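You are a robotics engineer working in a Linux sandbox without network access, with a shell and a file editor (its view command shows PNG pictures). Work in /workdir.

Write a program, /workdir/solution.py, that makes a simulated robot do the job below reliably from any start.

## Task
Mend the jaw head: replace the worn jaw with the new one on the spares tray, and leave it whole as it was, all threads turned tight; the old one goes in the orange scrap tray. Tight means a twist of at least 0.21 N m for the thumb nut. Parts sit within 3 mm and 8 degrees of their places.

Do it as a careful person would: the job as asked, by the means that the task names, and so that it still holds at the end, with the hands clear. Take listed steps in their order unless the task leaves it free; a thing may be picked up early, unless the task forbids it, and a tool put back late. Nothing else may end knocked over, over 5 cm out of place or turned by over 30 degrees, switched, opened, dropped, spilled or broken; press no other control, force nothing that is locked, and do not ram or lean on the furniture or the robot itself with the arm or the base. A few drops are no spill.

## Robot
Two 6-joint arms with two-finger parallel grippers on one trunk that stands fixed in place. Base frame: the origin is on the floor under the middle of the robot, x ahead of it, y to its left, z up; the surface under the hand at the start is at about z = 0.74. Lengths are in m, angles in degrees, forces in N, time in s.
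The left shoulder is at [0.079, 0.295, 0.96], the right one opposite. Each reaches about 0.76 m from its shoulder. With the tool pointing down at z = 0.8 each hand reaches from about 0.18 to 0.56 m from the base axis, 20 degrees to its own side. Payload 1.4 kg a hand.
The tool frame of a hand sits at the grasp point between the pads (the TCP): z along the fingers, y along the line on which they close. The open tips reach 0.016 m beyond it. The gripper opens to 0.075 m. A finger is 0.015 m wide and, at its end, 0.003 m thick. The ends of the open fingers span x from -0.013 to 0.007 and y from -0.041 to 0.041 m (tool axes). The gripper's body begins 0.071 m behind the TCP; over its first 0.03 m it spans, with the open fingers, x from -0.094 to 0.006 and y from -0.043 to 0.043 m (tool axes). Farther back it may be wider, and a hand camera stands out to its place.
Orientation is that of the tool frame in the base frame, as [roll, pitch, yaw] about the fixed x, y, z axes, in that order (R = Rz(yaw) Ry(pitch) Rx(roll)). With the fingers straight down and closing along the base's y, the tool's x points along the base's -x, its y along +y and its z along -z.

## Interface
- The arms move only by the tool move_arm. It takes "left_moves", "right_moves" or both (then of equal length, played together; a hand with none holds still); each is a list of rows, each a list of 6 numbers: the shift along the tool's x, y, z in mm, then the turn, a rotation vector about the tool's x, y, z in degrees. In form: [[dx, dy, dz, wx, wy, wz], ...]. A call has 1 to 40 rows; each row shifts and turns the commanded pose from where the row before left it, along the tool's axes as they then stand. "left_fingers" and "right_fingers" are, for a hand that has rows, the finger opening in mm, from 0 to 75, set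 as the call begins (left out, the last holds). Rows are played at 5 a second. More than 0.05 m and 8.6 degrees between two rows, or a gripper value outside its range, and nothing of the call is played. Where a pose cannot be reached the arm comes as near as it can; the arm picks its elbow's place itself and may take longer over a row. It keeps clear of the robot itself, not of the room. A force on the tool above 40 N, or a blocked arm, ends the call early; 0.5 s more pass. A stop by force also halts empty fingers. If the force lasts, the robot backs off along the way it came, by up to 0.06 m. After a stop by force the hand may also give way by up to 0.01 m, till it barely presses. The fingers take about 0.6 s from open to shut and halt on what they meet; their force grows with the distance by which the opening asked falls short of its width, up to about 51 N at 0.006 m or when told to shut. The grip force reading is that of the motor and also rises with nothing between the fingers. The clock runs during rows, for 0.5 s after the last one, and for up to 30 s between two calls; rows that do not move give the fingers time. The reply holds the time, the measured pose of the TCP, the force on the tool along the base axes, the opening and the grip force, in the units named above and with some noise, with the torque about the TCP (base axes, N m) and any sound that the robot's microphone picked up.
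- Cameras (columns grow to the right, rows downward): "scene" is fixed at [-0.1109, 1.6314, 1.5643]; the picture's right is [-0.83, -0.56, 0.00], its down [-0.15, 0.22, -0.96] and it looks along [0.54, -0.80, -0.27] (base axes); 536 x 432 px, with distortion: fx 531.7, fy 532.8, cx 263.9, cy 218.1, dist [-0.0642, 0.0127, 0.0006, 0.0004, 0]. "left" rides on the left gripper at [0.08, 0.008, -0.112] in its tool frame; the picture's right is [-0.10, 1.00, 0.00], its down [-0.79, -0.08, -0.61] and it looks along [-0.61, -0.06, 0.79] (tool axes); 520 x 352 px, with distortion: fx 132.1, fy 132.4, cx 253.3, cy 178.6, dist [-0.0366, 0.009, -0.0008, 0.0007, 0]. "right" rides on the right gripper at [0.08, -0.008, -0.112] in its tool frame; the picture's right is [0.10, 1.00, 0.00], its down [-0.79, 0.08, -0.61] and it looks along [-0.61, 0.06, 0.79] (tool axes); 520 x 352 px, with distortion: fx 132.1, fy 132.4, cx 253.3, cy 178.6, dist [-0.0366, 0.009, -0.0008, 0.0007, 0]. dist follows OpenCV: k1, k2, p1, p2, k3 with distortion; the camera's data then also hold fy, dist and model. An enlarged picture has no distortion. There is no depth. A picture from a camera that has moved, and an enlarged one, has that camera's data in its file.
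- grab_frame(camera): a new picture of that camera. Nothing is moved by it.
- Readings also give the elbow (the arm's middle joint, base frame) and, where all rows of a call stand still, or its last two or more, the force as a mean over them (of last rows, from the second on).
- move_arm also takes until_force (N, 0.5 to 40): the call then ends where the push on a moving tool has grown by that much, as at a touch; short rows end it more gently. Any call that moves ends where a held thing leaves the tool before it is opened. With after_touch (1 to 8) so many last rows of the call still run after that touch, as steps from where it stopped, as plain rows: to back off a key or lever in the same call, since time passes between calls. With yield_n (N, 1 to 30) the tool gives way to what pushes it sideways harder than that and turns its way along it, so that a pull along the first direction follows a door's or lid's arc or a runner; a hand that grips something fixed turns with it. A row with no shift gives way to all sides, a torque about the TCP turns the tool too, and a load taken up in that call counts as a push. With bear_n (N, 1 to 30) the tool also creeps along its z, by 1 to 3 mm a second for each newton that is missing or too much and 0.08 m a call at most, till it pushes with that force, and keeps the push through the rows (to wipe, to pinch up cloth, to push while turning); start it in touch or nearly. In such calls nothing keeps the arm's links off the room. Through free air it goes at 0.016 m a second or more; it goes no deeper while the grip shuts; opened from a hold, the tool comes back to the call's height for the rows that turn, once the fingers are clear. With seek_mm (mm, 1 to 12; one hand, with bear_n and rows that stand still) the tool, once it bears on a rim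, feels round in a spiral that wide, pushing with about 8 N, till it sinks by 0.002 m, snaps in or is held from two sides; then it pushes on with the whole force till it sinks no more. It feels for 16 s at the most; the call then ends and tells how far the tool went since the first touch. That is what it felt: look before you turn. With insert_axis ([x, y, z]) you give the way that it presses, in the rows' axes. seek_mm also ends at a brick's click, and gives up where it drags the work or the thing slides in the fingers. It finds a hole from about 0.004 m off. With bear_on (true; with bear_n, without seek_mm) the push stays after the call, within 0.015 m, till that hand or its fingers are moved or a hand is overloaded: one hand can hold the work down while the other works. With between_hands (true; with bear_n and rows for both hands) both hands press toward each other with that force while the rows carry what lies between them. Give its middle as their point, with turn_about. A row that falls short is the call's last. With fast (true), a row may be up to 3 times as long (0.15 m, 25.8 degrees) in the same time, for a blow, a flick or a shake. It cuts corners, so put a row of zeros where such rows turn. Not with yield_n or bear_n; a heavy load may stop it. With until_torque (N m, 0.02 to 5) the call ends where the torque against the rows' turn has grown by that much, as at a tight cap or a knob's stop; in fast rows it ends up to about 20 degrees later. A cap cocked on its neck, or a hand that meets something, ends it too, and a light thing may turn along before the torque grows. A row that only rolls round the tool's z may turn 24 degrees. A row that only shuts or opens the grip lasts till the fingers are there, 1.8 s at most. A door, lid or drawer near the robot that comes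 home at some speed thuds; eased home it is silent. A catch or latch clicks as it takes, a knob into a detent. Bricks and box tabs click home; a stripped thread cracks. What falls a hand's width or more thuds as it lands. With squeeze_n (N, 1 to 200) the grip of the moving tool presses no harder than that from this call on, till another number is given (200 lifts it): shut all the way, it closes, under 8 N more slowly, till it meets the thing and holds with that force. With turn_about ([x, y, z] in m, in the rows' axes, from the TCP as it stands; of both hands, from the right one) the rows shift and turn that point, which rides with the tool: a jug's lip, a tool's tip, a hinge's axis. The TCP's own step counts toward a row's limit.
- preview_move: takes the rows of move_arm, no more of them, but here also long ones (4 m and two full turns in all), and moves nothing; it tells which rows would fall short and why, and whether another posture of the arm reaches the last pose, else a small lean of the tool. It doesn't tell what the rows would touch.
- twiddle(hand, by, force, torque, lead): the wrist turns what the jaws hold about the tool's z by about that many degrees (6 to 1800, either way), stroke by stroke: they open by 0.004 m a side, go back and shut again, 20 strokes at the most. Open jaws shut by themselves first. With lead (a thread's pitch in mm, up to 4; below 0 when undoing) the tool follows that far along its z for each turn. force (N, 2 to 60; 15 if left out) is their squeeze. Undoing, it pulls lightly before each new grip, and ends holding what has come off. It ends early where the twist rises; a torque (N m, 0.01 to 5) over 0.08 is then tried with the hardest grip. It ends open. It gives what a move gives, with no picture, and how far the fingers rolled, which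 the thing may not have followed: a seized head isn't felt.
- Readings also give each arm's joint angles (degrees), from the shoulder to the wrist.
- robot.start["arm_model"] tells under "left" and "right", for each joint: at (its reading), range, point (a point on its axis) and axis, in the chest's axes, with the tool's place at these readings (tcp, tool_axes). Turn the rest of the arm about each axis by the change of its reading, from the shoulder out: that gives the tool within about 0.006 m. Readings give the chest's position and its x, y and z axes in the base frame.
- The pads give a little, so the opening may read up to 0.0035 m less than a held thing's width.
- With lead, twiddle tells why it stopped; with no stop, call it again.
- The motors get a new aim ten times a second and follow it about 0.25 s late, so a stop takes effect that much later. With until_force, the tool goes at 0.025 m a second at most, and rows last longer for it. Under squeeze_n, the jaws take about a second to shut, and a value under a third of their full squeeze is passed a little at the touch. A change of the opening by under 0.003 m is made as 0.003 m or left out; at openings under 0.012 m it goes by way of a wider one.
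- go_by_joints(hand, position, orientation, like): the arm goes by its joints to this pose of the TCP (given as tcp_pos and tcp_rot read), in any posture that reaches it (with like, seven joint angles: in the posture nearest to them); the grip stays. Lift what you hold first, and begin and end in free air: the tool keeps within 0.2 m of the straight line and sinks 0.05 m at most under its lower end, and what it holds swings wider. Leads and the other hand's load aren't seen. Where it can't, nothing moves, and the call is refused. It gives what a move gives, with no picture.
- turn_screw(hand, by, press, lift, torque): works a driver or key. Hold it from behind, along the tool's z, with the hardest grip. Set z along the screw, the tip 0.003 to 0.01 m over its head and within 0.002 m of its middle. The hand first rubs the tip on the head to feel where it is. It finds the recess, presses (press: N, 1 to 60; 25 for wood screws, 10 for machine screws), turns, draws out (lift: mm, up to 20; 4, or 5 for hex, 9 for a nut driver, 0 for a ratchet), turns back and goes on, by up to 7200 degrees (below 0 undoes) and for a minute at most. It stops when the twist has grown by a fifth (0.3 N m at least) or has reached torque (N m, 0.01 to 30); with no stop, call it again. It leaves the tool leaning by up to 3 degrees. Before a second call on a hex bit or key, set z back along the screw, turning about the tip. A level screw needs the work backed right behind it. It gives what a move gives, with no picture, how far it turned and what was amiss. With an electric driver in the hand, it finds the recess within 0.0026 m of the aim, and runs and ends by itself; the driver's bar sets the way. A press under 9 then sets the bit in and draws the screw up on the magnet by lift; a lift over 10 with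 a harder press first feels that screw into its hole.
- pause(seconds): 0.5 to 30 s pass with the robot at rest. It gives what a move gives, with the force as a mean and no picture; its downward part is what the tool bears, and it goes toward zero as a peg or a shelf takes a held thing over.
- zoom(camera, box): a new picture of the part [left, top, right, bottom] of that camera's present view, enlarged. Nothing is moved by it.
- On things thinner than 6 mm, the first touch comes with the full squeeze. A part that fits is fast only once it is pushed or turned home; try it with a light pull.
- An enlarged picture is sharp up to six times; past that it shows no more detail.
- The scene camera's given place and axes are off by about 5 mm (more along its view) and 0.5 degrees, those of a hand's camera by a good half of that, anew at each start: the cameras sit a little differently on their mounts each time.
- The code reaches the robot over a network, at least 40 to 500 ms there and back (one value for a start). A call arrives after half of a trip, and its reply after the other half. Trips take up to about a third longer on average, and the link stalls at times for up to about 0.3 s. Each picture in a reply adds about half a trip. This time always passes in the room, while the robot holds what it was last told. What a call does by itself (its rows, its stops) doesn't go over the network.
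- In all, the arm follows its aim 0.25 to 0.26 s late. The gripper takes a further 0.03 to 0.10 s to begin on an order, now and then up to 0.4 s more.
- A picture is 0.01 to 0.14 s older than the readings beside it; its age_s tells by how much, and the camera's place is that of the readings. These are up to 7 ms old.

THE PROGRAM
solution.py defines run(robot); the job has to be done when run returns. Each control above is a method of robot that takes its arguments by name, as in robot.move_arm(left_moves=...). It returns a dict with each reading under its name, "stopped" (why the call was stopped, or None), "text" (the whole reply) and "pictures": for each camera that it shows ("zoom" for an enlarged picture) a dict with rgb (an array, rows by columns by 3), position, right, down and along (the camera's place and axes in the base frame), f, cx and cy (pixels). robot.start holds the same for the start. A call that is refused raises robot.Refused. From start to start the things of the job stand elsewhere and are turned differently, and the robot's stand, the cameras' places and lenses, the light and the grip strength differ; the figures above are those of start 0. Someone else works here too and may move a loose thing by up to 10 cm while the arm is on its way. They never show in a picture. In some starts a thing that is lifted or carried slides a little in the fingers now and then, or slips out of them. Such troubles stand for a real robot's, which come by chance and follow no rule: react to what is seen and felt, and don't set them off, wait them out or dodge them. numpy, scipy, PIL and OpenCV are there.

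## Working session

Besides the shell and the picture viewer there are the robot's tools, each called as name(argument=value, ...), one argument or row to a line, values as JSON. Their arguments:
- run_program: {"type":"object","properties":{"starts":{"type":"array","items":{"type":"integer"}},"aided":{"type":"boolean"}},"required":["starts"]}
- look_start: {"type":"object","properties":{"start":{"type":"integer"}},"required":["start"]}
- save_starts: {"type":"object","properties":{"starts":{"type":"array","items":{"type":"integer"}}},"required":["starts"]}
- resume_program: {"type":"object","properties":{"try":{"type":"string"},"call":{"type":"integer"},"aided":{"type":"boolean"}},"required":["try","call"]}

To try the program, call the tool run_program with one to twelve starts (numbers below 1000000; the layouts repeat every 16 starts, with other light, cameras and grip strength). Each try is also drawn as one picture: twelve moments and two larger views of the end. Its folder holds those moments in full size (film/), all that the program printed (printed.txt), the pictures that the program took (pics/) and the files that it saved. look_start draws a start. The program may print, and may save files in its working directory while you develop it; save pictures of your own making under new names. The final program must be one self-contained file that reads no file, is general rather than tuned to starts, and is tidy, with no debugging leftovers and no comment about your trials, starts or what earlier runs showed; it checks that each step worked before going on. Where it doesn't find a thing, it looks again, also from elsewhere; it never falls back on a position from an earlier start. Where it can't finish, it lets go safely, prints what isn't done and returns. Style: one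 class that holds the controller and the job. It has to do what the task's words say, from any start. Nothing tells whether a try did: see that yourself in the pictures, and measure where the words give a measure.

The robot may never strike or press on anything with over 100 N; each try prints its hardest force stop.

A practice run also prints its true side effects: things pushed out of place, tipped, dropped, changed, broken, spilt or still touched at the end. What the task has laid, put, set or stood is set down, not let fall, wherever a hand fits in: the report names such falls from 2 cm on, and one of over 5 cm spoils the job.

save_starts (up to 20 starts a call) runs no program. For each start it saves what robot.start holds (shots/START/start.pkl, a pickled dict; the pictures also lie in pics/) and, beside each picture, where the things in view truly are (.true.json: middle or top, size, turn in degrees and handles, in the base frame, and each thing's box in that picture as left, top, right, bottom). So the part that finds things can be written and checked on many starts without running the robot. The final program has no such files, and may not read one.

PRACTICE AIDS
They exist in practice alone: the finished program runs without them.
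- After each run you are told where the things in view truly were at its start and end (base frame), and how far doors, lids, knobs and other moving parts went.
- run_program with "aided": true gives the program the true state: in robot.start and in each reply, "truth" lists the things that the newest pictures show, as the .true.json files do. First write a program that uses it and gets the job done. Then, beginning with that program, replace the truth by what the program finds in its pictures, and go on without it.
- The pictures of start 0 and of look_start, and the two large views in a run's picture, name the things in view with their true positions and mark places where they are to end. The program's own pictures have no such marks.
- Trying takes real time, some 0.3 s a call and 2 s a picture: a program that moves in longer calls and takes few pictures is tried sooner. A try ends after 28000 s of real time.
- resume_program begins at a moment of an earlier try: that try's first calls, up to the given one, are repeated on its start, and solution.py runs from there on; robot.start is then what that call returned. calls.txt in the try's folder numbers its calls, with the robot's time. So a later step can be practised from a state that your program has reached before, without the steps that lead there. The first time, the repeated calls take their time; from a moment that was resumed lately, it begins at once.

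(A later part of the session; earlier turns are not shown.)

```bash
cd /workdir && sed -n 790,1111p dev/job.py
```

```text
    def presses(self, arm, pose, height):
        """Lines the held part up over the pose and presses it down with a little shaking, again and again, each time aimed differently."""
        self.travel(arm, raised(pose, height + 12) @ inv(arm.grip), settle=True)
        self.look_at_head(arm)
        self.measure(arm, arm.held)
        for ahead, aside in AIM_SHIFTS:
            goal = frame(apply(frame(yaw=bearing(pose @ inv(arm.grip))), [ahead, aside, 0])) @ pose
            self.line_up(arm, raised(goal, height))
            path = self.line(arm, [raised(goal, -10) @ inv(arm.grip)], speed=1.0)
            self.play(arm, [q + WIGGLE * 0.6 * (-1) ** k for k, q in enumerate(path + [path[-1]] * 4)] + [path[-1]] * 2)
            self.state(arm, 'pressed')
            yield

    def sits(self, arm, part, give=None):
        """Whether a look shows the part in its seat."""
        if self.look_at_head(arm) is None or not self.measure(arm, part, give):
            return False
        off = difference(part.pose, part.seat)
        self.log('sits', off)
        return np.linalg.norm(off[:2]) < 2.2 and off[2] < 2.4 and np.linalg.norm(off[3:]) < 3.5

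    def put_in(self, part):
        """Puts a loose part into its seat on the head."""
        arm, _ = self.fetch(part, *self.homing(part))
        if not any(self.sits(arm, part) for _ in self.presses(arm, part.seat, part.entry + 4)):
            raise RuntimeError(f'the {part.name} does not go into its seat')
        arm.load = 0.0
        self.release(arm)
        if not self.sits(arm, part, (3, 3, 3, 3, 3, 3)):
            raise RuntimeError(f'the {part.name} does not stay in its seat')
        part.seated, part.pose = True, part.seat

    def lies_on_head(self, part):
        if part.lost:
            self.find(part)
        points = points_of(part, part.pose)
        return points[:, 2].min() > 8 and box_distance(points * [1, 1, 0], np.eye(4), HEAD_BOX).min() == 0

    def take_off(self, part):
        """Lifts a part off the head and lays it on the table."""
        if not self.lies_on_head(part):
            return
        if part.kind == 'nut' and part.seated:
            arm, aside = self.unscrew(part), True
        else:
            arm, pose, aside = self.pick_for(part, *self.homing(part))
        self.set_down(arm, self.spot_aside(arm, part) if aside else pose)

    # ------------------------------------------------------------ the thumb nuts

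    def stroke_plan(self, nut):
        """The middle yaw, the tilt and half the swing of the widest strokes that the arm has room for."""
        arm = self.worker
        out = self.azimuth(arm, nut.seat[:3, 3])

        def room(tilt, half):
            return min(self.solve(arm, nut.seat @ pointing([0, 0, z], out + a, tilt))[1] for a in (-half, 0, half) for z in (5, 55))

        return out, *next((s for s in STROKES if room(*s) > 13), max(STROKES, key=lambda s: room(*s)))

    def arc(self, nut, start, end, rise=0.0):
        """Tool poses round the nut on its stud; a full stroke goes between -1 and 1, anticlockwise upward."""
        out, tilt, half = nut.strokes
        point = [*nut.seat[:2, 3], nut.pose[2, 3] + 11.5 + rise]
        return [pointing(point, out + half * s, tilt) for s in np.linspace(start, end, int(abs(end - start) * half / 7) + 1)]

    def reach_for(self, nut, at):
        arm = self.worker
        self.call_up(arm)
        nut.strokes = self.stroke_plan(nut)
        self.log('strokes', nut.strokes)
        self.travel(arm, *self.arc(nut, at, at, 28), settle=True, fingers=NUT_OPENING)
        self.look_at_head(arm)

    def grip_nut(self, nut, start, end, look, squeeze):
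        """Swings the open fingers round the nut and shuts them on it; a look measures how high it stands."""
        arm = self.worker
        self.move(arm, *self.arc(nut, start, end), settle=look)
        for _ in range(4):
            lag = self.lag(arm)
            if not look and (abs(lag[2]) > 2.5 or np.linalg.norm(lag[:2]) > 3):
                self.state(arm, 'LAG')
                self.move(arm, *self.arc(nut, end, end), settle=True)
                look = True
            if look:
                nut.pose = frame([*nut.seat[:2, 3], nut.pose[2, 3]], bearing(self.tool(arm)))
                self.look_at_head(arm)
                if not self.measure(arm, nut, (.3, 1.5, 4, .01, .01, .01)):
                    raise self.lose(nut, 'is not seen on its stud')
                self.move(arm, *self.arc(nut, end, end))
            if abs(self.lag(arm)[2]) < 3.5 and self.close_on(arm, nut, squeeze):
                return
            self.move(arm, *self.arc(nut, end, end), settle=True)
            look = True
        raise RuntimeError(f'the fingers do not get hold of the {nut.name}')

    def free_nut(self, nut, height):
        """Opens the fingers and leaves the nut on its thread at this height."""
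        self.let_go(self.worker)
        nut.pose = frame([*nut.seat[:2, 3], max(height, nut.seat[2, 3])])
        self.set_fingers(self.worker, NUT_OPENING, 2)

    def comes_away(self, nut, at):
        """Pulls at the held nut; if the thread holds it, the pull is eased again."""
        arm = self.worker
        self.move(arm, *self.arc(nut, at, at, 32), speed=8)
        self.state(arm, 'pulled')
        if self.place_of(nut)[2, 3] > nut.pose[2, 3] + 13:
            return True
        self.move(arm, *self.arc(nut, at, at), speed=8)
        return False

    def unscrew(self, nut):
        """Turns the nut off its stud under a light pull, and ends holding it."""
        arm = self.worker
        self.reach_for(nut, -1)
        for stroke in range(60):
            self.grip_nut(nut, 1 if stroke else -1, -1, stroke % 4 == 0, HARD_GRIP)
            height = nut.pose[2, 3]
            self.move(arm, *self.arc(nut, -1, 1, 15), speed=8)
            self.state(arm, 'turned')
            if self.place_of(nut)[2, 3] > height + 4 or height > nut.seat[2, 3] + 6:
                if self.comes_away(nut, 1):
                    arm.load, nut.seated = nut.weight, False
                    return arm
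            else:
                self.move(arm, *self.arc(nut, 1, 1))
            self.free_nut(nut, height + PITCH * nut.strokes[2] / 180)
        raise RuntimeError(f'the {nut.name} does not come off')

    def start_thread(self, nut):
        """Sets the nut on its stud and turns it under a light push until the thread holds it."""
        arm, rest = self.fetch(nut, *self.homing(nut))
        _, _, half = nut.strokes = self.stroke_plan(nut)
        for _ in self.presses(arm, rest, 8.5):
            if self.look_at_head(arm) is None or not self.measure(arm, nut) or nut.pose[2, 3] > rest[2, 3] + 2.5:
                continue
            self.move(arm, *[raised(rest @ frame(yaw=-a), -8) @ inv(arm.grip) for a in np.linspace(0, 2 * half, int(half / 3.5) + 1)])
            self.state(arm, 'first turn')
            nut.pose = rest
            if not self.comes_away(nut, -1):
                nut.seated = True
                self.free_nut(nut, rest[2, 3])
                return
        raise RuntimeError(f'the {nut.name} does not catch the thread')

    def runs_free(self, nut, look):
        """One full stroke down the thread, unless the nut is all but down; tells whether it ran without resisting."""
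        self.grip_nut(nut, -1, 1, look, LIGHT_GRIP)
        height = nut.pose[2, 3]
        free = height > nut.seat[2, 3] + 0.5 and self.move(self.worker, *self.arc(nut, 1, -1), until_torque=0.15)
        self.state(self.worker, 'turned')
        self.free_nut(nut, height - free * PITCH * nut.strokes[2] / 180)
        return free

    def tighten(self, nut):
        """Turns the nut on in small steps with the hardest grip; gives the greatest twist beyond the wrist's own friction."""
        arm, half = self.worker, nut.strokes[2]
        steps = np.arange(0.6, -1, -3 / half)
        self.move(arm, *self.arc(nut, 1, 1))
        idle = []
        for s in steps[:5]:
            self.move(arm, *self.arc(nut, s, s) * 3)
            idle.append(self.torque(arm))
        self.grip_nut(nut, steps[4], steps[0], True, HARD_GRIP)
        height, twists = nut.pose[2, 3], []
        for s in steps[1:]:
            self.move(arm, *self.arc(nut, s, s) * 3)
            twists.append(self.torque(arm) - np.mean(idle))
            if len(twists) > 1 and np.mean(twists[-2:]) > TWIST_AIMED:
                break
        self.log('tighten', nut.name, 'height', height, 'idle', np.array(idle), 'twists', np.array(twists))
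        self.free_nut(nut, height)
        return np.convolve(twists, [0.5, 0.5], 'valid').max()

    def screw_on(self, nut):
        """Turns the nut down and tight; one that sticks or spins high up on the stud is taken off again."""
        if nut.lost:
            self.find(nut)
        if nut.seated:
            self.reach_for(nut, -1)
        else:
            self.start_thread(nut)
        heights, tight = [], False
        while not tight and (len(heights) < 12 or heights[-1] < heights[-12] - 0.8):
            tight = not self.runs_free(nut, len(heights) % 4 == 0) and self.tighten(nut) > TIGHT + 0.06
            heights.append(nut.pose[2, 3])
        if heights[-1] > nut.seat[2, 3] + 2:
            self.unscrew(nut)
            raise RuntimeError(f'the {nut.name} does not run down its thread')
        self.move(self.worker, raised(self.aim(self.worker), 28), speed=8)
        if not tight:
            raise RuntimeError(f'the {nut.name} does not come tight')

    # ------------------------------------------------------------ the job

    def scrap_places(self):
        """Poses for a jaw on the scrap tray's floor, the middle first."""
        middle = self.scrap.pose[:3, 3]
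        out = self.azimuth(min(self.arms, key=lambda arm: self.span(arm, middle)), middle)
        shifts = sorted(lattice(1, 1) * [28, 18, 0], key=np.linalg.norm)
        return [frame(apply(self.scrap.pose, d + [0, 0, TRAY_FLOOR]), out + a + b) for d in shifts for a in (0, 25, -25) for b in (0, 180)]

    def into_scrap_tray(self, arm, pose):
        """Sets the held jaw down in the tray, after a look from above that the tray is still there."""
        self.travel(arm, raised(pose, 75) @ inv(arm.grip))
        pic, camera = self.wide(arm), self.camera(arm)
        orange, seen, grid = plan_view(pic, camera, colours(pic)['reddish'], self.scrap.pose[:2, 3], 90, 4, self.scrap.box[1, 2])
        seen &= box_distance(grid, self.scrap.pose, self.scrap.box * [0.85, 0.8, 2]) == 0
        seen[seen] = ~hidden(apply(inv(camera), grid[seen]), np.zeros(3), self.blockers(arm), -2)
        self.log('tray share', orange[seen].mean(), seen.sum())
        self.show('tray', pic, inv(camera) @ self.scrap.pose, self.scrap.shape, [])
        if seen.sum() < 100 or orange[seen].mean() < 0.85:
            raise RuntimeError('the scrap tray is not where it was')
        self.set_down(arm, pose)

    def lift_out_worn(self):
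        if self.lies_on_head(self.worn):
            arm, pose, last = self.pick_for(self.worn, self.scrap_places(), self.ways(self.worn, self.arms))
            (self.into_scrap_tray if last else self.set_down)(arm, pose)

    def check_jaws(self):
        """Looks whether each jaw sits in its pocket, and puts in again one that does not."""
        arm = self.worker
        self.call_up(arm)
        unchecked = [jaw for jaw in (*self.jaws, self.new) if jaw is not self.worn]
        for stand in self.stands_over_jaws():
            if any(jaw.seated for jaw in unchecked):
                self.travel(arm, stand, settle=True, fingers=75)
                unchecked = [jaw for jaw in unchecked if not (jaw.seated and self.sits(arm, jaw, (3, 3, 3, 3, 3, 3)))]
                for jaw in (*self.jaws, self.new):
                    jaw.pose = jaw.seat if jaw.seated else jaw.pose
        for jaw in unchecked:
            self.lose(jaw, 'is out of its pocket')
            self.put_in(jaw)

    def scrap_worn(self):
        worn, tray = self.worn, self.scrap
        for _ in range(3):
            self.find_tray(tray)
            if worn.lost:
                self.find(worn)
            if box_distance(apply(worn.pose, worn.middle), tray.pose, tray.box * [0.85, 0.8, 1]) == 0 and not worn.dropped:
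                return
            self.into_scrap_tray(*self.fetch(worn, self.scrap_places(), self.ways(worn, self.arms)))
        raise RuntimeError('the worn jaw is not in the scrap tray')

    def regroup(self):
        """Brings the working hand into the clear, empty."""
        arm = self.active
        if arm is None:
            return
        if arm.held is not None and arm.held.seated:
            self.free_nut(arm.held, arm.held.pose[2, 3])
        if arm.held is None and arm.shut:
            self.set_fingers(arm, min(75, self.gap(arm) + 14))
        start = self.tool(arm)
        self.move(arm, raised(start, max(0, TRAVEL_HEIGHT - start[2, 3])), speed=8, settle=True)
        if arm.held is not None:
            self.set_down(arm, self.spot_aside(arm, arm.held))

    def steps(self):
        return [('find the head and the trays', self.survey),
                ('find the new jaw', self.find_new_jaw),
                *[(f'take {nut.name} off', partial(self.take_off, nut)) for nut in self.nuts],
                ('take the funnel bridge off', partial(self.take_off, self.bridge)),
                ('take the cam ring off', partial(self.take_off, self.ring)),
                ('tell which jaw is worn', self.tell_worn_jaw),
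                ('take the worn jaw out', self.lift_out_worn),
                ('put the new jaw in', partial(self.put_in, self.new)),
                ('check that all jaws sit in their pockets', self.check_jaws),
                ('put the cam ring back', partial(self.put_in, self.ring)),
                ('put the funnel bridge back', partial(self.put_in, self.bridge)),
                *[(f'screw {nut.name} on', partial(self.screw_on, nut)) for nut in self.nuts],
                (f'check that {self.nuts[0].name} is still tight', partial(self.screw_on, self.nuts[0])),
                ('put the worn jaw in the scrap tray', self.scrap_worn),
                ('draw the hands clear', lambda: self.park(self.active))]

    def carry_out(self, step):
        """Tries a step several times, each time from a clear hand; gives the last trouble if it never worked."""
        trouble = None
        for _ in range(8):
            try:
                if trouble:
                    self.regroup()
                step()
                return None
            except Exception as error:
                trouble = str(error) or repr(error)
                self.traced(error)
                self.log('TROUBLE', trouble)
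        return trouble

    def run(self, first=0):
        steps = self.steps()
        for k, (name, step) in list(enumerate(steps))[first:]:
            self.log('STEP', k, name)
            trouble = self.carry_out(step)
            if trouble:
                self.carry_out(self.regroup)
                print(f'Stopped: {trouble}. Not done: ' + '; '.join(name for name, _ in steps[k:]) + '.')
                return
            self.checkpoint(str(k + 1))
        print('The jaw head is mended.')

    def log(self, *a):
        pass

    def show(self, *a):
        pass

    def state(self, *a):
        pass

    def noted(self, *a):
        pass

    def traced(self, *a):
        pass

    def checkpoint(self, *a):
        pass
```

```bash
cd /workdir && cat dev/parts.py dev/clumsy.py dev/dbg.py dev/build.py dev/full.py dev/tr.sh dev/ed.py
```

```text
from vis import *

# ---------------------------------------------------------------- the parts (mm, each standing on z = 0)

STUDS = (-70.0, 70.0)
POCKETS = (45.0, 135.0, -135.0, -45.0)
PITCH = 1.25
LOWEST_TILT, HIGHEST_TILT = -39, 45


def hull(points):
    faces = np.unique(ConvexHull(points).equations.round(5), axis=0)
    return np.c_[faces[:, :3], -faces[:, 3]]


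def octagon(x, y, corner):
    half = np.array([[corner - x, -y], [x - corner, -y], [x, corner - y], [x, y - corner]], float)
    return np.vstack([half, -half])


def jaw_seat(angle):
    return frame([0, 0, 20], angle) @ frame([30, 0, 0])


def base_shape():
    plate = rect(-58, 78, -92, 92)
    edges = [loop(plate, 16.1, step=5), loop(plate, 4.3, step=5), circle(66.5, 0, 5.3, 64.4, 8)]
    rods = [(66.5, 0, 5.5, 20, 64)]
    for y in STUDS:
        side = np.sign(y)
        edges += [circle(0, y, 9, 20, 16), circle(0, y, 9, 65, 20), circle(0, y, 3.1, 85.3, 10), circle(0, side * 104, 4.7, 7.8, 10),
                  loop(rect(-12, 12, *sorted([side * 92, side * 114])), 4, 4)]
        rods += [(0, y, 9, 20, 65), (0, y, 3.9, 65, 83.5)]
    walls = [prism(rect(*r), 0, 6.5) for r in ((-10, 18, 10.6, 14.6), (-10, 18, -14.6, -10.6), (17.6, 21.6, -15, 15))]
    return shape(edges, rods, [prism(plate, 0, 17)] + [s for a in POCKETS for s in moved_solids(walls, jaw_seat(a))])


def nut_shape():
    edges = [circle(0, 0, 15, 4.5, 32), circle(0, 0, 15, 13.7, 32), circle(0, 0, 4.1, 14, 12), circle(0, 0, 9, 0, 28), circle(0, 0, 4.6, 0, 12)]
    return shape(edges, [(0, 0, 15, 4.3, 14), (0, 0, 9, 0, 4.3)])


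def bridge_shape():
    plate = rect(-21.2, 21.2, -86, 86)
    edges = [loop(plate, 0.6, step=4), loop(plate, 7.9, step=4), circle(0, 0, 19.8, 29.8, 36), circle(0, 0, 20, 8, 36)]
    return shape(edges + [circle(0, y, 4.2, 8, 12) for y in STUDS], [(0, 0, 20, 8, 30)], [prism(plate, 0, 8)])


def ring_shape():
    tab, slot = rect(-88, -53, -7, 7), np.c_[octagon(9.1, 4.35, 2.7), np.zeros(8)]
    edges = [circle(0, 0, 53.7, 0, 80), circle(0, 0, 53.7, 8, 80), circle(0, 0, 16.3, 8, 24), circle(-79, 0, 6, 32, 14)]
    edges += [loop(apply(frame(yaw=a) @ frame([-24.1, 24.1, 0], 4.8), slot)[:, :2], 8) for a in (0, 90, 180, 270)]
    for z in (0, 8):
        edges += [segment([*a, z], [*b, z]) for a, b in zip(tab[[2, 3, 0]], tab[[3, 0, 1]])]
    return shape(edges, [(0, 0, 53.7, 0, 8), (-79, 0, 7, 8, 30)], [prism(tab, 0, 8)])


def jaw_shape():
    body = np.array([[-17, -5.4], [-11.1, -10], [17, -10], [17, 10], [-11.1, 10], [-17, 5.4]], float)
    edges = [loop(body, 0), loop(body, 36), uprights(body, 0, 36, 10), circle(4, 0, 4, 36, 12), circle(4, 0, 4, 41.7, 12)]
    return shape(edges, [(4, 0, 4, 36, 41.7)], [prism(body, 0, 36)])


def finger_shape(gap):
    """The outlines of both fingers in the tool's frame, as the hand's camera sees them."""
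    far = [(-10.7, 0, 8), (-17.9, 0.07, 0), (-31.4, 1.0, -15), (-49.2, 2.16, -35)]
    outer = [(6.57, 2.59, 15), (6.55, 3.96, 8), (6.47, 5.39, 0), (6.75, 7.54, -12.84), (6.74, 16.84, -35), (6.98, 24.9, -55)]
    tip = [(5.6, 0.5, 16), (5.6, 2, 16)]
    lines = [(np.array(line) + [0, gap / 2, 0]) * [1, side, 1] for line in (far, outer, tip) for side in (1, -1)]
    return shape([segment(a, b, 6) for line in lines for a, b in zip(line, line[1:])])


@lru_cache(maxsize=None)
def gripper_solids(gap):
    """What the gripper hides, a little enlarged, in the tool's frame."""
    tip = [(8, -1, 17), (8, 4, 17), (-3, -1, 17), (-3, 4, 17), (8, -1, -14), (8, 9, -14), (-31, -1, -14), (-31, 5, -14)]
    root = [(8, -1, -12), (8, 9, -12), (-29, -1, -12), (-29, 5, -12), (8, 0, -71), (8, 33, -71), (-75, 1, -71), (-75, 25, -71)]
    fingers = [hull((np.array(p) + [0, gap / 2, 0]) * [1, side, 1]) for p in (tip, root) for side in (1, -1)]
    return fingers + [prism(rect(-94, 9, -65, 65), -220, -62)]


BASE = base_shape()
CAMERA_HOUSING = prism(rect(9, 108, -35, 35), -150, -92)
HEAD_BOX = np.array([[-88.0, -114, 0], [78, 114, 95]])
TRAY_FLOOR = 4.0

# period: the turn after which it looks the same; falls: the turns after which it can lie when it has fallen over;
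# pad: where the fingers take it; yaws: from which sides they put it in; holds: other grips (pad, roll, yaws) that lift it;
# widths: along its axes; weight (N) and its middle; entry: how far it slides down to its seat.
KINDS = dict(
    nut=dict(shape=nut_shape(), colour='brass', period=20, step=20, falls=((180, 0, 0), (0, 90, 0)),
             pad=(0, 0, 9), yaws=(0,), holds=(),
             widths=(30, 30, 14), weight=0.7, middle=(0, 0, 8), entry=12.3),
    bridge=dict(shape=bridge_shape(), colour=None, period=180, step=6, falls=((0, 90, 0),),
                pad=(0, 0, 19), yaws=(0, 180), holds=(((0, 0, 21), 0, (30, -30, 150, -150, 60, -60, 120, -120)),),
                widths=(40, 40, 30), weight=2.4, middle=(0, 0, 9), entry=20.3),
    ring=dict(shape=ring_shape(), colour=None, period=360, step=6, falls=(),
              pad=(-79, 0, 21), yaws=(-80, 80), holds=(((-79, 0, 21), 0, (-55, 55, -110, 110, -25, 25, -145, 145, 0, 180)),),
              widths=(14, 14, 32), weight=1.9, middle=(-12, 0, 5), entry=7.0),
    jaw=dict(shape=jaw_shape(), colour='brass', period=360, step=15, falls=((90, 0, 0), (-90, 0, 0), (0, 90, 0), (0, -90, 0)),
             pad=(1, 0, 23), yaws=(180, 0),
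             holds=(((1, 0, 23), 0, (90, -90)), ((1, 0, 9), 0, (0, 180, 90, -90)), ((1, 0, 31), 0, (0, 180, 90, -90)),
                    ((-8, 0, 18), 0, (0, 180)), ((12, 0, 18), 0, (0, 180)), ((4, 0, 21.5), 90, (0, 180))),
             widths=(34, 20, 43), weight=1.9, middle=(0, 0, 18), entry=8.0))


def points_of(thing, pose):
    return apply(pose, thing.shape['edges'][:, :3])


def resting(part, T):
    """The part turned as T is, with its middle over the origin and its lowest point on the table."""
    R = frame(R=T[:3, :3])
    return frame([*-apply(R, part.middle)[:2], -points_of(part, R)[:, 2].min()]) @ R


def lies(part):
    """For each face that the part can rest on, its poses over the origin."""
    poses = [resting(part, turn(fall)) for fall in ((0, 0, 0), *part.falls)]
    return [[frame(yaw=a) @ T for a in range(0, part.period if abs(T[2, 2]) > 0.5 else 360, part.step)] for T in poses]


def width_in(part, grasp):
    return part.widths[np.abs(grasp[:3, 1]).argmax()]


def laid(part, grasp):
    """How the part comes down on the table in this grasp: as nearly upright as the hand can tilt."""
    roll = turn([-90 * (abs(grasp[2, 1]) > 0.7), 0, 0])
    tilt = tilt_of(roll @ grasp)
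    left_over = min((0, 90, -90, 180, -180), key=lambda a: not LOWEST_TILT - 9 < tilt - a < HIGHEST_TILT + 9)
    swing = tilt - np.clip(tilt - left_over, LOWEST_TILT, HIGHEST_TILT)
    return resting(part, turn(frame(yaw=bearing(roll @ grasp))[:3, 1] * swing) @ roll)

class Clumsy(Dbg):
    """practice only: lets go of carried parts at random moments to test the recovery"""
    due = None; rate = 0.45
    def play(self, arm, path, fingers=None, **o):
        if not hasattr(self, 'rng'): self.rng = np.random.default_rng(int(self.robot.start['pictures']['left']['rgb'].sum()) + SEED)
        if arm.held is None or not arm.load or arm.held.seated:
            if arm.held is None: self.due = None
        elif fingers is None:
            if self.due is None: self.due = self.rng.integers(3, 130) if self.rng.random() < self.rate else 10 ** 9
            if self.due < len(path):
                k, self.due = self.due, None
                if k: super().play(arm, path[:k], **o)
                part = arm.held; self.log('INJECT', part.name, twist(self.place_of(part)))
                arm.held = None; super().play(arm, [arm.q] * 2, min(75, self.gap(arm) + 12)); super().play(arm, [arm.q] * 3); arm.held = part
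                super().play(arm, [arm.q] * 3, 0); self.log('INJECT not noticed', self.gap(arm)); path = path[k:]
            else: self.due -= len(path)
        return super().play(arm, path, fingers, **o)
SEED = 1
@guarded
def run(robot):
    Clumsy(robot, BLOB).run(FIRST)
import base64, pickle, sys, time, traceback, zlib
from PIL import Image
np.set_printoptions(precision=2, suppress=True, linewidth=200)
class Counted:
    def __init__(s, robot, n=0): s._r = robot; s.n = n; s.truth = {}
    def __getattr__(s, k):
        a = getattr(s._r, k)
        if callable(a) and k != 'Refused':
            def f(**kw):
                s.n += 1; r = a(**kw)
                if r.get('truth'): s.truth = r['truth']
                return r
            return f
        return a
class Dbg(JawHeadJob):
    n = 0; keep = True
    def __init__(self, robot, blob=None):
        if blob is None:
            super().__init__(Counted(robot))
        else:
            n, d = pickle.loads(zlib.decompress(base64.b64decode(blob)))
            self.__dict__.update(d); self.robot = Counted(robot, n)
            for p in self.parts:
                p.__dict__.update(KINDS[p.kind]); p.box = box_of(p.shape); p.__dict__.setdefault('dropped', False)
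                if p is self.worn: p.colour = None
            for a in self.arms: a.__dict__.setdefault('shut', False); a.limits = np.array([[-147, -87, LEAST_ELBOW_BEND, -87, 3, -117], [172, 117, 174, 87, 177, 117.]]).T
            for t in (self.spares, self.scrap): t.shape = self.make_tray('', '', *(2 * t.box[1, :2]), t.box[1, 2]).shape
        self.t0 = time.time()
    def checkpoint(self, tag):
        saved = [(a.lens, a.finger_shots) for a in self.arms]
        for a in self.arms:
            a.lens = {k: (np.zeros_like(v) if k == 'rgb' else v) for k, v in a.lens.items() if k not in ('tones', 'colours', 'truth')}; a.finger_shots = []
        d = {k: v for k, v in self.__dict__.items() if k != 'robot'}
        for p in self.parts: p.shape = None
        d['reading'] = {k: v for k, v in self.reading.items() if k not in ('pictures', 'truth')}
        open('ck_%s.txt' % tag.replace(' ', '_'), 'w').write('%d %s' % (self.robot.n, base64.b64encode(zlib.compress(pickle.dumps((self.robot.n, d)))).decode()))
        for a, s in zip(self.arms, saved): a.lens, a.finger_shots = s
        for p in self.parts: p.shape = KINDS[p.kind]['shape']
        self.log('CHECKPOINT', tag, 'call', self.robot.n, 'real', int(time.time() - self.t0))
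    def log(self, *a):
        with open('log.txt', 'a') as f:
            print('%6.1f' % self.reading['clock'], *[round(float(x), 2) if isinstance(x, (float, np.floating)) else x for x in a], file=f)
    def show(self, tag, pic, T, s, blockers=()):
        img = pic['rgb'].copy(); E = seen_edges(pic, T, s, blockers)
        if len(E):
            uv, nn, P = project_edges(pic, T, E); pull, c = edge_pull(pic, uv, nn, 1.0)
            for (u, v), ok in zip(uv, (c > .3) & (abs(pull) < 1.2)): img[int(v + .5), int(u + .5)] = (0, 255, 0) if ok else (255, 0, 255)
        Dbg.n += 1; name = 'd%03d_%s' % (Dbg.n, tag.replace(' ', '_'))
        Image.fromarray(img).save(name + '.jpg', quality=88)
        if Dbg.keep:
            pickle.dump(dict(pic={k: (v if k != 'rgb' else cv2.imencode('.png', v)[1]) for k, v in pic.items() if k not in ('tones', 'colours')}, T=T, blockers=[b.astype(np.float32) for b in blockers],
                             cams={a.side: self.camera(a) for a in self.arms}, mounts={a.side: a.mount for a in self.arms}, truth=self.robot.truth), open(name + '.pkl', 'wb'))
        self.log('   pic', name)
    def state(self, arm, tag=''):
        r = self.reading; h = arm.side
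        self.log(tag, 'tool', self.tool(arm)[:3, 3], 'lag', difference(self.tool(arm), self.aim(arm)), 'F', r[h + '_ft_force'], 'T', r[h + '_ft_torque'], 'gap', self.gap(arm), r[h + '_finger_force'], *self.extra())
    def extra(self):
        return [l for l in self.reading['text'].split('\n') if not l.startswith(('clock', 'left_', 'right_', 'chest', 'head pan', 'left joints allow', 'right joints allow', 'stops so far'))]
    def traced(self, error):
        if not isinstance(error, RuntimeError): self.log('TROUBLE crash', traceback.format_exc()[-700:])
    def noted(self, arm):
        if self.extra(): self.state(arm, 'NOTE')
def guarded(f):
    def run(robot):
        try: f(robot)
        except Exception: print(traceback.format_exc()[-900:])
    return run
import sys,re
def body(f): return re.sub(r'^from (vis|parts|job) import \*\n','',open('/workdir/dev/'+f).read(),flags=re.M)
blob='None'; first=0
if len(sys.argv)>2:
    n,b=open(sys.argv[2]).read().split(); blob=repr(b); print('resume at call',n)
    m=re.search(r'ck_(\d+)\.txt',sys.argv[2]); first=int(m.group(1)) if m else 0
src=body('vis.py')+body('parts.py')+body('job.py')+'\n'+body('dbg.py')+'\nBLOB = '+blob+'\nFIRST = %d\n'%first+open(sys.argv[1]).read()
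open('/workdir/solution.py','w').write(src); compile(src,'solution.py','exec')
@guarded
def run(robot):
    Dbg(robot, BLOB).run(FIRST)
#!/bin/bash
for r in "$@"; do echo "== $r"; grep -E "TROUBLE|NOTE|BAD" $r/log.txt | grep -v "torque grew" | sed -E 's/lag \[[^]]*\] F \[[^]]*\] T \[[^]]*\]//; s/; the commanded pose is now the measured one//; s/ +/ /g' | cut -c1-${W:-170}; done
class Ed:
    def __init__(s,f): s.f='/workdir/dev/'+f; s.t=open(s.f).read()
    def rep(s,a,b):
        assert s.t.count(a)==1,(s.t.count(a),a)
        s.t=s.t.replace(a,b)
    def between(s,a,b,new):
        i=s.t.index(a); k=s.t.index(b,i); s.t=s.t[:i]+new+s.t[k:]
    def __enter__(s): return s
    def __exit__(s,e,*a):
        if e is None: open(s.f,'w').write(s.t)
```

```bash
cd /workdir && cat dev/vis.py; tail -30 solution.py | cut -c1-200
```

```text
from functools import lru_cache, partial
from itertools import islice
from types import SimpleNamespace

import cv2
import numpy as np
from scipy.optimize import least_squares
from scipy.spatial import ConvexHull
from scipy.spatial.transform import Rotation

# ---------------------------------------------------------------- rigid motions (4 x 4, mm)

def frame(p=(0, 0, 0), yaw=0.0, R=None):
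    c, s = np.cos(np.radians(yaw)), np.sin(np.radians(yaw))
    T = np.array([[c, -s, 0, p[0]], [s, c, 0, p[1]], [0, 0, 1, p[2]], [0, 0, 0, 1]], float)
    if R is not None:
        T[:3, :3] = R
    return T

def turn(rotvec):
    return frame(R=cv2.Rodrigues(np.radians(np.array(rotvec, float)))[0])

def inv(T):
    return frame(-T[:3, :3].T @ T[:3, 3], R=T[:3, :3].T)

def apply(T, points):
    return np.asarray(points, float) @ T[:3, :3].T + T[:3, 3]

def twist(T):
    """Shift (mm) and rotation vector (degrees) of T."""
    return np.r_[T[:3, 3], Rotation.from_matrix(T[:3, :3]).as_rotvec(degrees=True)]

def untwist(v):
    return frame(v[:3]) @ turn(v[3:])

def raised(T, height):
    return frame([0, 0, height]) @ T

def heading(T):
    return np.degrees(np.arctan2(T[1, 0], T[0, 0]))

def lean(T):
    return np.degrees(np.arccos(np.clip(T[2, 2], -1, 1)))

def tipped(T, point, rotvec):
    """The pose turned about an outer point."""
    return frame(point) @ turn(rotvec) @ frame(-np.asarray(point)) @ T

def levelled(T, middle):
    """The pose turned about its point middle so that its steepest axis is plumb."""
    k = np.abs(T[2, :3]).argmax()
    swing = np.cross(T[:3, k] * np.sign(T[2, k]), [0, 0, 1])
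    size = np.linalg.norm(swing) + 1e-12
    return tipped(T, apply(T, middle), swing / size * np.degrees(np.arcsin(size)))

def wrap(angle, period=360.0):
    return (angle + period / 2) % period - period / 2

# ---------------------------------------------------------------- shapes

def rect(x0, x1, y0, y1):
    return np.array([[x0, y0], [x1, y0], [x1, y1], [x0, y1]], float)

def ngon(x, y, r, n=16):
    a = np.arange(n) * 2 * np.pi / n
    return np.c_[x + r * np.cos(a), y + r * np.sin(a)]

def segment(a, b, n=None, step=3.0):
    """Edge samples (point, tangent) along a straight edge."""
    a, b = np.array(a, float), np.array(b, float)
    length = np.linalg.norm(b - a)
    n = n or max(2, int(length / step))
    return np.c_[a + np.outer((np.arange(n) + .5) / n, b - a), np.tile((b - a) / length, (n, 1))]

def loop(poly, z, n=None, step=3.0):
    return np.vstack([segment([*a, z], [*b, z], n, step) for a, b in zip(poly, np.roll(poly, -1, 0))])

def uprights(poly, z0, z1, n=3):
    return np.vstack([segment([*a, z0], [*a, z1], n) for a in poly])

def circle(x, y, r, z, n=24):
    a = (np.arange(n) + .5) * 2 * np.pi / n
    c, s, o = np.cos(a), np.sin(a), np.zeros(n)
    return np.c_[x + r * c, y + r * s, z + o, -s, c, o]

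def prism(poly, z0, z1):
    """Half spaces (normal, offset) of an upright convex prism."""
    d = np.roll(poly, -1, 0) - poly
    n = np.c_[d[:, 1], -d[:, 0]] / np.linalg.norm(d, axis=1)[:, None]
    return np.vstack([np.c_[n, np.zeros(len(n)), (n * poly).sum(1)], [0, 0, 1, z1], [0, 0, -1, -z0]])

def shape(edges=(), rods=(), solids=()):
    """Sharp edges, upright cylinders (x, y, r, z0, z1) and the convex solids that hide things."""
    solids = list(solids) + [prism(ngon(x, y, r), z0, z1) for x, y, r, z0, z1 in rods]
    return dict(edges=np.vstack(edges) if len(edges) else np.zeros((0, 6)), rods=list(rods), solids=solids)

def moved_solids(solids, T):
    return [np.c_[s[:, :3] @ T[:3, :3].T, s[:, 3] + s[:, :3] @ T[:3, :3].T @ T[:3, 3]] for s in solids]

def merge(*placed):
    """One shape out of (shape, upright pose) pairs."""
    edges, rods, solids = [], [], []
    for s, T in placed:
        edges.append(np.c_[apply(T, s['edges'][:, :3]), s['edges'][:, 3:] @ T[:3, :3].T])
        rods += [(*apply(T, [x, y, 0])[:2], r, z0 + T[2, 3], z1 + T[2, 3]) for x, y, r, z0, z1 in s['rods']]
        solids += moved_solids(s['solids'], T)
    return dict(edges=np.vstack(edges), rods=rods, solids=solids)

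def outline(s, eye, n=5):
    """The shape's edge samples, with the cylinders' flanks as seen from eye."""
    rows = [s['edges']]
    for x, y, r, z0, z1 in s['rods']:
        d = eye[:2] - [x, y]
        half = np.arccos(min(1.0, r / np.linalg.norm(d)))
        for a in np.arctan2(d[1], d[0]) + np.array([half, -half]):
            u, v = x + r * np.cos(a), y + r * np.sin(a)
            rows.append(segment([u, v, z0], [u, v, z1], n))
    return np.vstack(rows)

def hidden(points, eye, solids, slack=0.35):
    """Which points have one of the solids between them and the eye."""
    if not solids or not len(points):
        return np.zeros(len(points), bool)
    planes = np.vstack(solids).astype(np.float32)
    first = np.cumsum([0] + [len(s) for s in solids[:-1]])
    room = planes[:, 3] - np.float32(slack) - points.astype(np.float32) @ planes[:, :3].T
    rate = (eye - points).astype(np.float32) @ planes[:, :3].T
    rate[np.abs(rate) < 1e-6] = 1e-6
    t = room / rate
    enter = np.maximum.reduceat(np.where(rate < 0, t, 0), first, axis=1)
    leave = np.minimum.reduceat(np.where(rate > 0, t, 1), first, axis=1)
    return (np.minimum(leave, 1) > np.maximum(enter, 0)).any(1)

def any_within(points, solids):
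    return any((points @ s[:, :3].T < s[:, 3]).all(1).any() for s in solids)

# ---------------------------------------------------------------- pictures

def camera_pose(pic):
    R = Rotation.from_matrix(np.c_[pic['right'], pic['down'], pic['along']]).as_matrix()
    return frame(np.array(pic['position']) * 1000, R=R)

def pixels(pic, P):
    """Pixels of points that are given in the camera's frame."""
    z = np.maximum(P[..., 2], 1e-3)
    x, y = P[..., 0] / z, P[..., 1] / z
    if pic.get('dist') is not None:
        k1, k2, p1, p2, k3 = pic['dist']
        r2 = np.minimum(x * x + y * y, 9.0)
        g = 1 + r2 * (k1 + r2 * (k2 + r2 * k3))
        x, y = x * g + 2 * p1 * x * y + p2 * (r2 + 2 * x * x), y * g + p1 * (r2 + 2 * y * y) + 2 * p2 * x * y
    return np.stack([pic['cx'] + pic['f'] * x, pic['cy'] + pic.get('fy', pic['f']) * y], -1)

def inside(pic, uv, margin=3):
    h, w = pic['rgb'].shape[:2]
    return (uv[..., 0] > margin) & (uv[..., 0] < w - 1 - margin) & (uv[..., 1] > margin) & (uv[..., 1] < h - 1 - margin)

def tones(pic):
    """Brightness and two colour differences, on a scale on which dark edges count too."""
    if 'tones' not in pic:
        r, g, b = cv2.split(np.log(cv2.GaussianBlur(pic['rgb'].astype(np.float32), (0, 0), 0.7) + 25))
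        pic['tones'] = cv2.merge([(r + 2 * g + b) / 4, r - g, 0.7 * (g - b)])
        pic['grain'] = 0.008 + 1.2 * np.percentile(np.linalg.norm(np.diff(pic['tones'], axis=1), axis=2), 50)
    return pic['tones']

def sample(image, uv):
    uv = uv.astype(np.float32)
    return cv2.remap(image, uv[..., 0], uv[..., 1], cv2.INTER_LINEAR, borderMode=cv2.BORDER_REPLICATE)

def project_edges(pic, T, edges):
    """Pixels, unit normals and camera-frame points of edge samples; T leads into the camera's frame."""
    P = apply(T, edges[:, :3])
    uv = pixels(pic, P)
    t = pixels(pic, P + 0.1 * edges[:, 3:] @ T[:3, :3].T) - uv
    t /= np.linalg.norm(t, axis=1)[:, None] + 1e-12
    return uv, np.c_[t[:, 1], -t[:, 0]], P

def edge_pull(pic, uv, normal, sigma):
    """For each sample: the way along its normal to the edge nearby (pixels), and how clear that edge is (0..1)."""
    step = 0.5 if sigma < 2 else 1.0
    reach = int(np.ceil((2.5 * sigma + 1.5) / step))
    s = np.arange(-reach, reach + 1) * step
    along = np.c_[-normal[:, 1], normal[:, 0]]
    line = uv[:, None] + normal[:, None] * s[None, :, None]
    profile = sum(sample(tones(pic), line + k * along[:, None]) for k in (-3, -1.5, 0, 1.5, 3)) / 5
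    slope = np.linalg.norm(profile[:, 2:] - profile[:, :-2], axis=2) / (2 * step)
    a, b, c = slope[:, :-2], slope[:, 1:-1], slope[:, 2:]
    place = s[2:-2] + step * np.clip((a - c) / np.minimum(2 * (a - 2 * b + c), -1e-9), -.5, .5)
    weight = ((b >= a) & (b > c)) * b ** 4 / (b ** 4 + pic['grain'] ** 4) * np.sqrt(b / 0.06) * np.exp(-0.5 * (place / sigma) ** 2)
    total = weight.sum(1)
    return (weight * place).sum(1) / (total + 1e-9), total / (total + 0.25)

def seen_edges(pic, T, s, blockers=()):
    """The shape's edge samples that are in plain view; blockers are solids in the camera's frame."""
    eye = inv(T)[:3, 3]
    edges = outline(s, eye)
    P = apply(T, edges[:, :3])
    sight = edges[:, :3] - eye
    endwise = np.abs((sight * edges[:, 3:]).sum(1)) > 0.97 * np.linalg.norm(sight, axis=1)
    edges = edges[(P[:, 2] > 15) & inside(pic, pixels(pic, P), 5) & ~endwise]
    edges = edges[~hidden(edges[:, :3], eye, s['solids'])]
    return edges[~hidden(apply(T, edges[:, :3]), np.zeros(3), list(blockers))]

def refine(shots, T, blockers=(), reach=6.0, give=(10, 10, 10, 5, 5, 5), anchor=None):
    """Fits the pose T (shape to camera) to the edges in (picture, shape) pairs.

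    reach: how far to look for an edge at first (pixels).
    give: how far (mm, degrees, in the shape's axes) the pose may be expected to lie from the anchor.
    Returns the pose, the share of the samples that lie on an edge, and their number."""
    anchor = T if anchor is None else anchor
    prior = np.diag(1 / np.array(give, float) ** 2)
    nudges = [untwist(0.01 * d) for d in np.eye(6)]
    sigmas = [*np.geomspace(reach, 1, int(np.ceil(3 * np.log(reach))) + 1), 1.0]
    for k, sigma in enumerate(sigmas):
        if k % 3 == 0 or k == len(sigmas) - 1:
            visible = [(pic, seen_edges(pic, T, s, blockers)) for pic, s in shots]
            visible = [(pic, edges) for pic, edges in visible if len(edges)]
            if not visible:
                return T, 0.0, 0
        for _ in range(2):
            rows, pulls = [], []
            for pic, edges in visible:
                uv, normal, _ = project_edges(pic, T, edges)
                pulls.append(edge_pull(pic, uv, normal, sigma))
                rows.append(np.stack([((pixels(pic, apply(T @ d, edges[:, :3])) - uv) * normal).sum(1) * 100 for d in nudges], 1))
            J, (pull, clear) = np.vstack(rows), np.hstack(pulls)
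            w = clear / (1 + (pull / sigma) ** 2) / (2 * sigma) ** 2
            off = twist(inv(anchor) @ T)
            T = T @ untwist(np.linalg.solve(J.T @ (J * w[:, None]) + prior, J.T @ (w * pull) - prior @ off))
    return T, float(np.mean((clear > 0.3) & (np.abs(pull) < 1.2))), len(pull)

def edge_maps(pic, spread):
    """For eight directions of the normal: how near each pixel lies to a clear edge of that direction (0..1)."""
    t = cv2.GaussianBlur(tones(pic), (0, 0), 0.8)
    gx, gy = cv2.Sobel(t, -1, 1, 0) / 8, cv2.Sobel(t, -1, 0, 1) / 8
    c, s, power = (gx * gx - gy * gy).sum(2), (2 * gx * gy).sum(2), (gx * gx + gy * gy).sum(2)
    norm = np.hypot(c, s) + 1e-12
    strength = power / (power + (1.5 * pic['grain']) ** 2)
    disc = cv2.getStructuringElement(cv2.MORPH_ELLIPSE, (2 * spread + 1,) * 2)
    maps = []
    for a in np.arange(8) * np.pi / 4:
        match = np.maximum(0, (c * np.cos(a) + s * np.sin(a)) / norm) ** 3 * strength
        maps.append(cv2.GaussianBlur(cv2.dilate(match.astype(np.float32), disc), (0, 0), 0.7 * spread))
    maps = np.array(maps)
    return maps - 0.5 * maps.mean(0)

def search(pic, view, s, guesses, radius, step, blockers, keep, colour):
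    """Slides each guessed pose (world) level over the table; gives the poses whose edges match best.

    view leads from the world into the camera's frame. With a colour, only edges at that colour count."""
    shifts = lattice(radius, step)
    depth = max(40.0, (view @ guesses[0])[2, 3])
    spread = int(np.clip(round(0.4 * step * pic['f'] / depth), 1, 6))
    maps = edge_maps(pic, spread)
    if colour:
        maps *= cv2.dilate(colours(pic)[colour].astype(np.uint8), np.ones((2 * spread + 5,) * 2))
    h, w = maps.shape[1:]
    found = []
    for guess in guesses:
        edges = seen_edges(pic, view @ guess, s, blockers)
        if len(edges) < 20:
            continue
        _, normal, P = project_edges(pic, view @ guess, edges[::max(1, len(edges) // 200)])
        way = np.round(np.arctan2(normal[:, 1], normal[:, 0]) * 8 / np.pi).astype(int) % 8
        uv = pixels(pic, P + (shifts @ view[:3, :3].T)[:, None])
        u, v = np.clip(uv[..., 0] + .5, 0, w - 1).astype(int), np.clip(uv[..., 1] + .5, 0, h - 1).astype(int)
        score = (maps[way, v, u] * inside(pic, uv)).mean(1)
        found += [(score[i], frame(shifts[i]) @ guess) for i in np.argsort(-score)[:12]]
    best = []
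    for _, T in sorted(found, key=lambda f: -f[0])[:600]:
        gaps = [twist(inv(B) @ T) for B in best]
        if all(np.linalg.norm(g[:3]) > 2.1 * step or np.linalg.norm(g[3:]) > 25 for g in gaps):
            best.append(T)
            if len(best) == keep:
                break
    return best

def colours(pic):
    """Masks of the colours that matter here, judged against the grey of the table."""
    if 'colours' not in pic:
        r, g, b = cv2.split(np.log(cv2.GaussianBlur(pic['rgb'].astype(np.float32), (0, 0), 0.8) + 6))
        warm, yellow = r - g, g - b
        grey = (np.abs(warm) < 0.2) & (np.abs(yellow) < 0.25)
        if grey.mean() > 0.1:
            warm, yellow = warm - np.median(warm[grey]), yellow - np.median(yellow[grey])
        pic['colours'] = dict(reddish=warm > 0.35,
                              red=(warm > 0.35) & (yellow < 0.55 * warm),
                              orange=(warm > 0.55) & (yellow > 0.55 * warm) & (yellow < 1.8 * warm),
                              brass=(yellow > 0.4) & (warm > 0.05) & (warm < 0.62 * yellow),
                              green=(warm < -0.3) & (yellow > 0.1))
    return pic['colours']

def plain(pic):
    """Mask of the pixels that are smooth and nearly grey, as the bare table is."""
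    t = cv2.GaussianBlur(tones(pic), (0, 0), 1.0)
    slope = np.hypot(cv2.Sobel(t, -1, 1, 0), cv2.Sobel(t, -1, 0, 1)).max(2) / 8
    return (slope < 0.022) & ~np.any(list(colours(pic).values()), axis=0)

def plan_view(pic, camera, image, middle, half, cell, z):
    """The image as seen from above on the plane at height z, and which cells the picture covers."""
    ticks = np.arange(-half, half + cell / 2, cell)
    grid = np.stack(np.broadcast_arrays(middle[0] + ticks[:, None], middle[1] + ticks[None, :], float(z)), -1)
    P = apply(inv(camera), grid)
    uv = pixels(pic, P)
    seen = inside(pic, uv, 1) & (P[..., 2] > 0.3 * np.linalg.norm(P, axis=-1))
    return sample(image.astype(np.float32), uv), seen, grid

def patches(pic, camera, colour, middle, half, heights, cell, join):
    """The patches of a colour that show at all these heights: pose (x along the longer side), sides and area (mm2)."""
    views = [plan_view(pic, camera, colours(pic)[colour], middle, half, cell, z) for z in heights]
    mask = np.all([(image > 0.5) & seen for image, seen, _ in views], axis=0)
    count, labels = cv2.connectedComponents(cv2.dilate(mask.astype(np.uint8), np.ones((int(join / cell) | 1,) * 2)))
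    for k in range(1, count):
        cells = views[0][2][(labels == k) & mask][:, :2].astype(np.float32)
        (x, y), sides, angle = cv2.minAreaRect(cells)
        yield frame([x, y, 0], angle + 90 * (sides[1] > sides[0])), np.sort(sides)[::-1] + cell / 2, len(cells) * cell ** 2

# ---------------------------------------------------------------- kinematics

def forward(arm, q):
    """Tool pose in the base frame for six joint angles, and its Jacobian (per degree)."""
    T, axes, points = np.eye(4), [], []
    for axis, point, angle in zip(arm.axes, arm.points, q - arm.rest):
        axes.append(T[:3, :3] @ axis)
        points.append(apply(T, point))
        step = turn(axis * angle)
        step[:3, 3] = point - step[:3, :3] @ point
        T = T @ step
    T = T @ arm.tcp
    axes = np.array(axes)
    return T, np.vstack([np.radians(np.cross(axes, T[:3, 3] - np.array(points))).T, axes.T])

def difference(A, B):
    """Shift and turn (about the pose's own point, in the outer axes) that lead from pose B to pose A."""
    return np.r_[A[:3, 3] - B[:3, 3], twist(frame(R=A[:3, :3] @ B[:3, :3].T))[3:]]

def nudged(T, d):
    return frame(T[:3, 3] + d[:3], R=turn(d[3:])[:3, :3] @ T[:3, :3])

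def inverse(arm, T, q, low=-np.inf, high=np.inf):
    """Joint angles near q and within the bounds for a tool pose, and by how much (mm) they miss it."""
    q, scale = np.clip(np.array(q, float), low, high), np.array([1, 1, 1, 3, 3, 3])
    for _ in range(25):
        now, J = forward(arm, q)
        error, J = difference(T, now) * scale, J * scale[:, None]
        if np.linalg.norm(error) < 0.02:
            return q, 0.0
        for _ in range(2):
            step = np.linalg.solve(J.T @ J + 0.01 * np.eye(6), J.T @ error)
            J = J * ~((q <= low) & (step < 0) | (q >= high) & (step > 0))
        if np.abs(step).max() < 1e-3:
            break
        q = np.clip(q + step * min(1, 25 / np.abs(step).max()), low, high)
    return q, np.linalg.norm(error)

def pointing(point, yaw, tilt, pad=(1, 0, 10)):
    """Tool pose with the pads at the point, the camera behind as seen along yaw, and the fingers raised forward by tilt."""
    return frame(point, yaw) @ turn([0, -tilt, 0]) @ frame(R=np.diag([-1., 1, -1])) @ frame(-np.array(pad, float))

def bearing(T):
    """The yaw of a tool pose, as pointing takes it."""
    return np.degrees(np.arctan2(-T[0, 1], T[1, 1]))

def tilt_of(T):
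    """The tilt of a tool pose, as pointing takes it."""
    z = frame(yaw=-bearing(T))[:3, :3] @ T[:3, 2]
    return np.degrees(np.arctan2(z[0], -z[2]))

def prism_corners(poly, z0, z1):
    return np.array([[x, y, z] for x, y in poly for z in (z0, z1)], float)


def box_of(s):
    return np.array([[*s['edges'][:, :2].min(0), 0], s['edges'][:, :3].max(0)])

def box_distance(points, pose, box):
    local = apply(inv(pose), points)
    return np.linalg.norm(local - np.clip(local, *box), axis=-1)

def lattice(radius, step):
    """Level shifts on a square grid within the radius."""
    ticks = np.arange(-(radius // step), radius // step + 1) * step
    return np.array([(x, y, 0) for x in ticks for y in ticks if np.hypot(x, y) <= radius + 1e-6], float)
def guarded(f):
    def run(robot):
        try: f(robot)
        except Exception: print(traceback.format_exc()[-900:])
    return run

BLOB = None
FIRST = 0

class Clumsy(Dbg):
    """practice only: lets go of carried parts at random moments to test the recovery"""
    due = None; rate = 0.45
    def play(self, arm, path, fingers=None, **o):
        if not hasattr(self, 'rng'): self.rng = np.random.default_rng(int(self.robot.start['pictures']['left']['rgb'].sum()) + SEED)
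        if arm.held is None or not arm.load or arm.held.seated:
            if arm.held is None: self.due = None
        elif fingers is None:
            if self.due is None: self.due = self.rng.integers(3, 130) if self.rng.random() < self.rate else 10 ** 9
            if self.due < len(path):
                k, self.due = self.due, None
                if k: super().play(arm, path[:k], **o)
                part = arm.held; self.log('INJECT', part.name, twist(self.place_of(part)))
                arm.held = None; super().play(arm, [arm.q] * 2, min(75, self.gap(arm) + 12)); super().play(arm, [arm.q] * 3); arm.held = part
                super().play(arm, [arm.q] * 3, 0); self.log('INJECT not noticed', self.gap(arm)); path = path[k:]
            else: self.due -= len(path)
        return super().play(arm, path, fingers, **o)
SEED = 1
@guarded
def run(robot):
    Clumsy(robot, BLOB).run(FIRST)
```

```bash
cd /workdir && rm dev/clumsy.py && python3 dev/build.py dev/full.py && tail -5 solution.py
```

```text
BLOB = None
FIRST = 0
@guarded
def run(robot):
    Dbg(robot, BLOB).run(FIRST)
```

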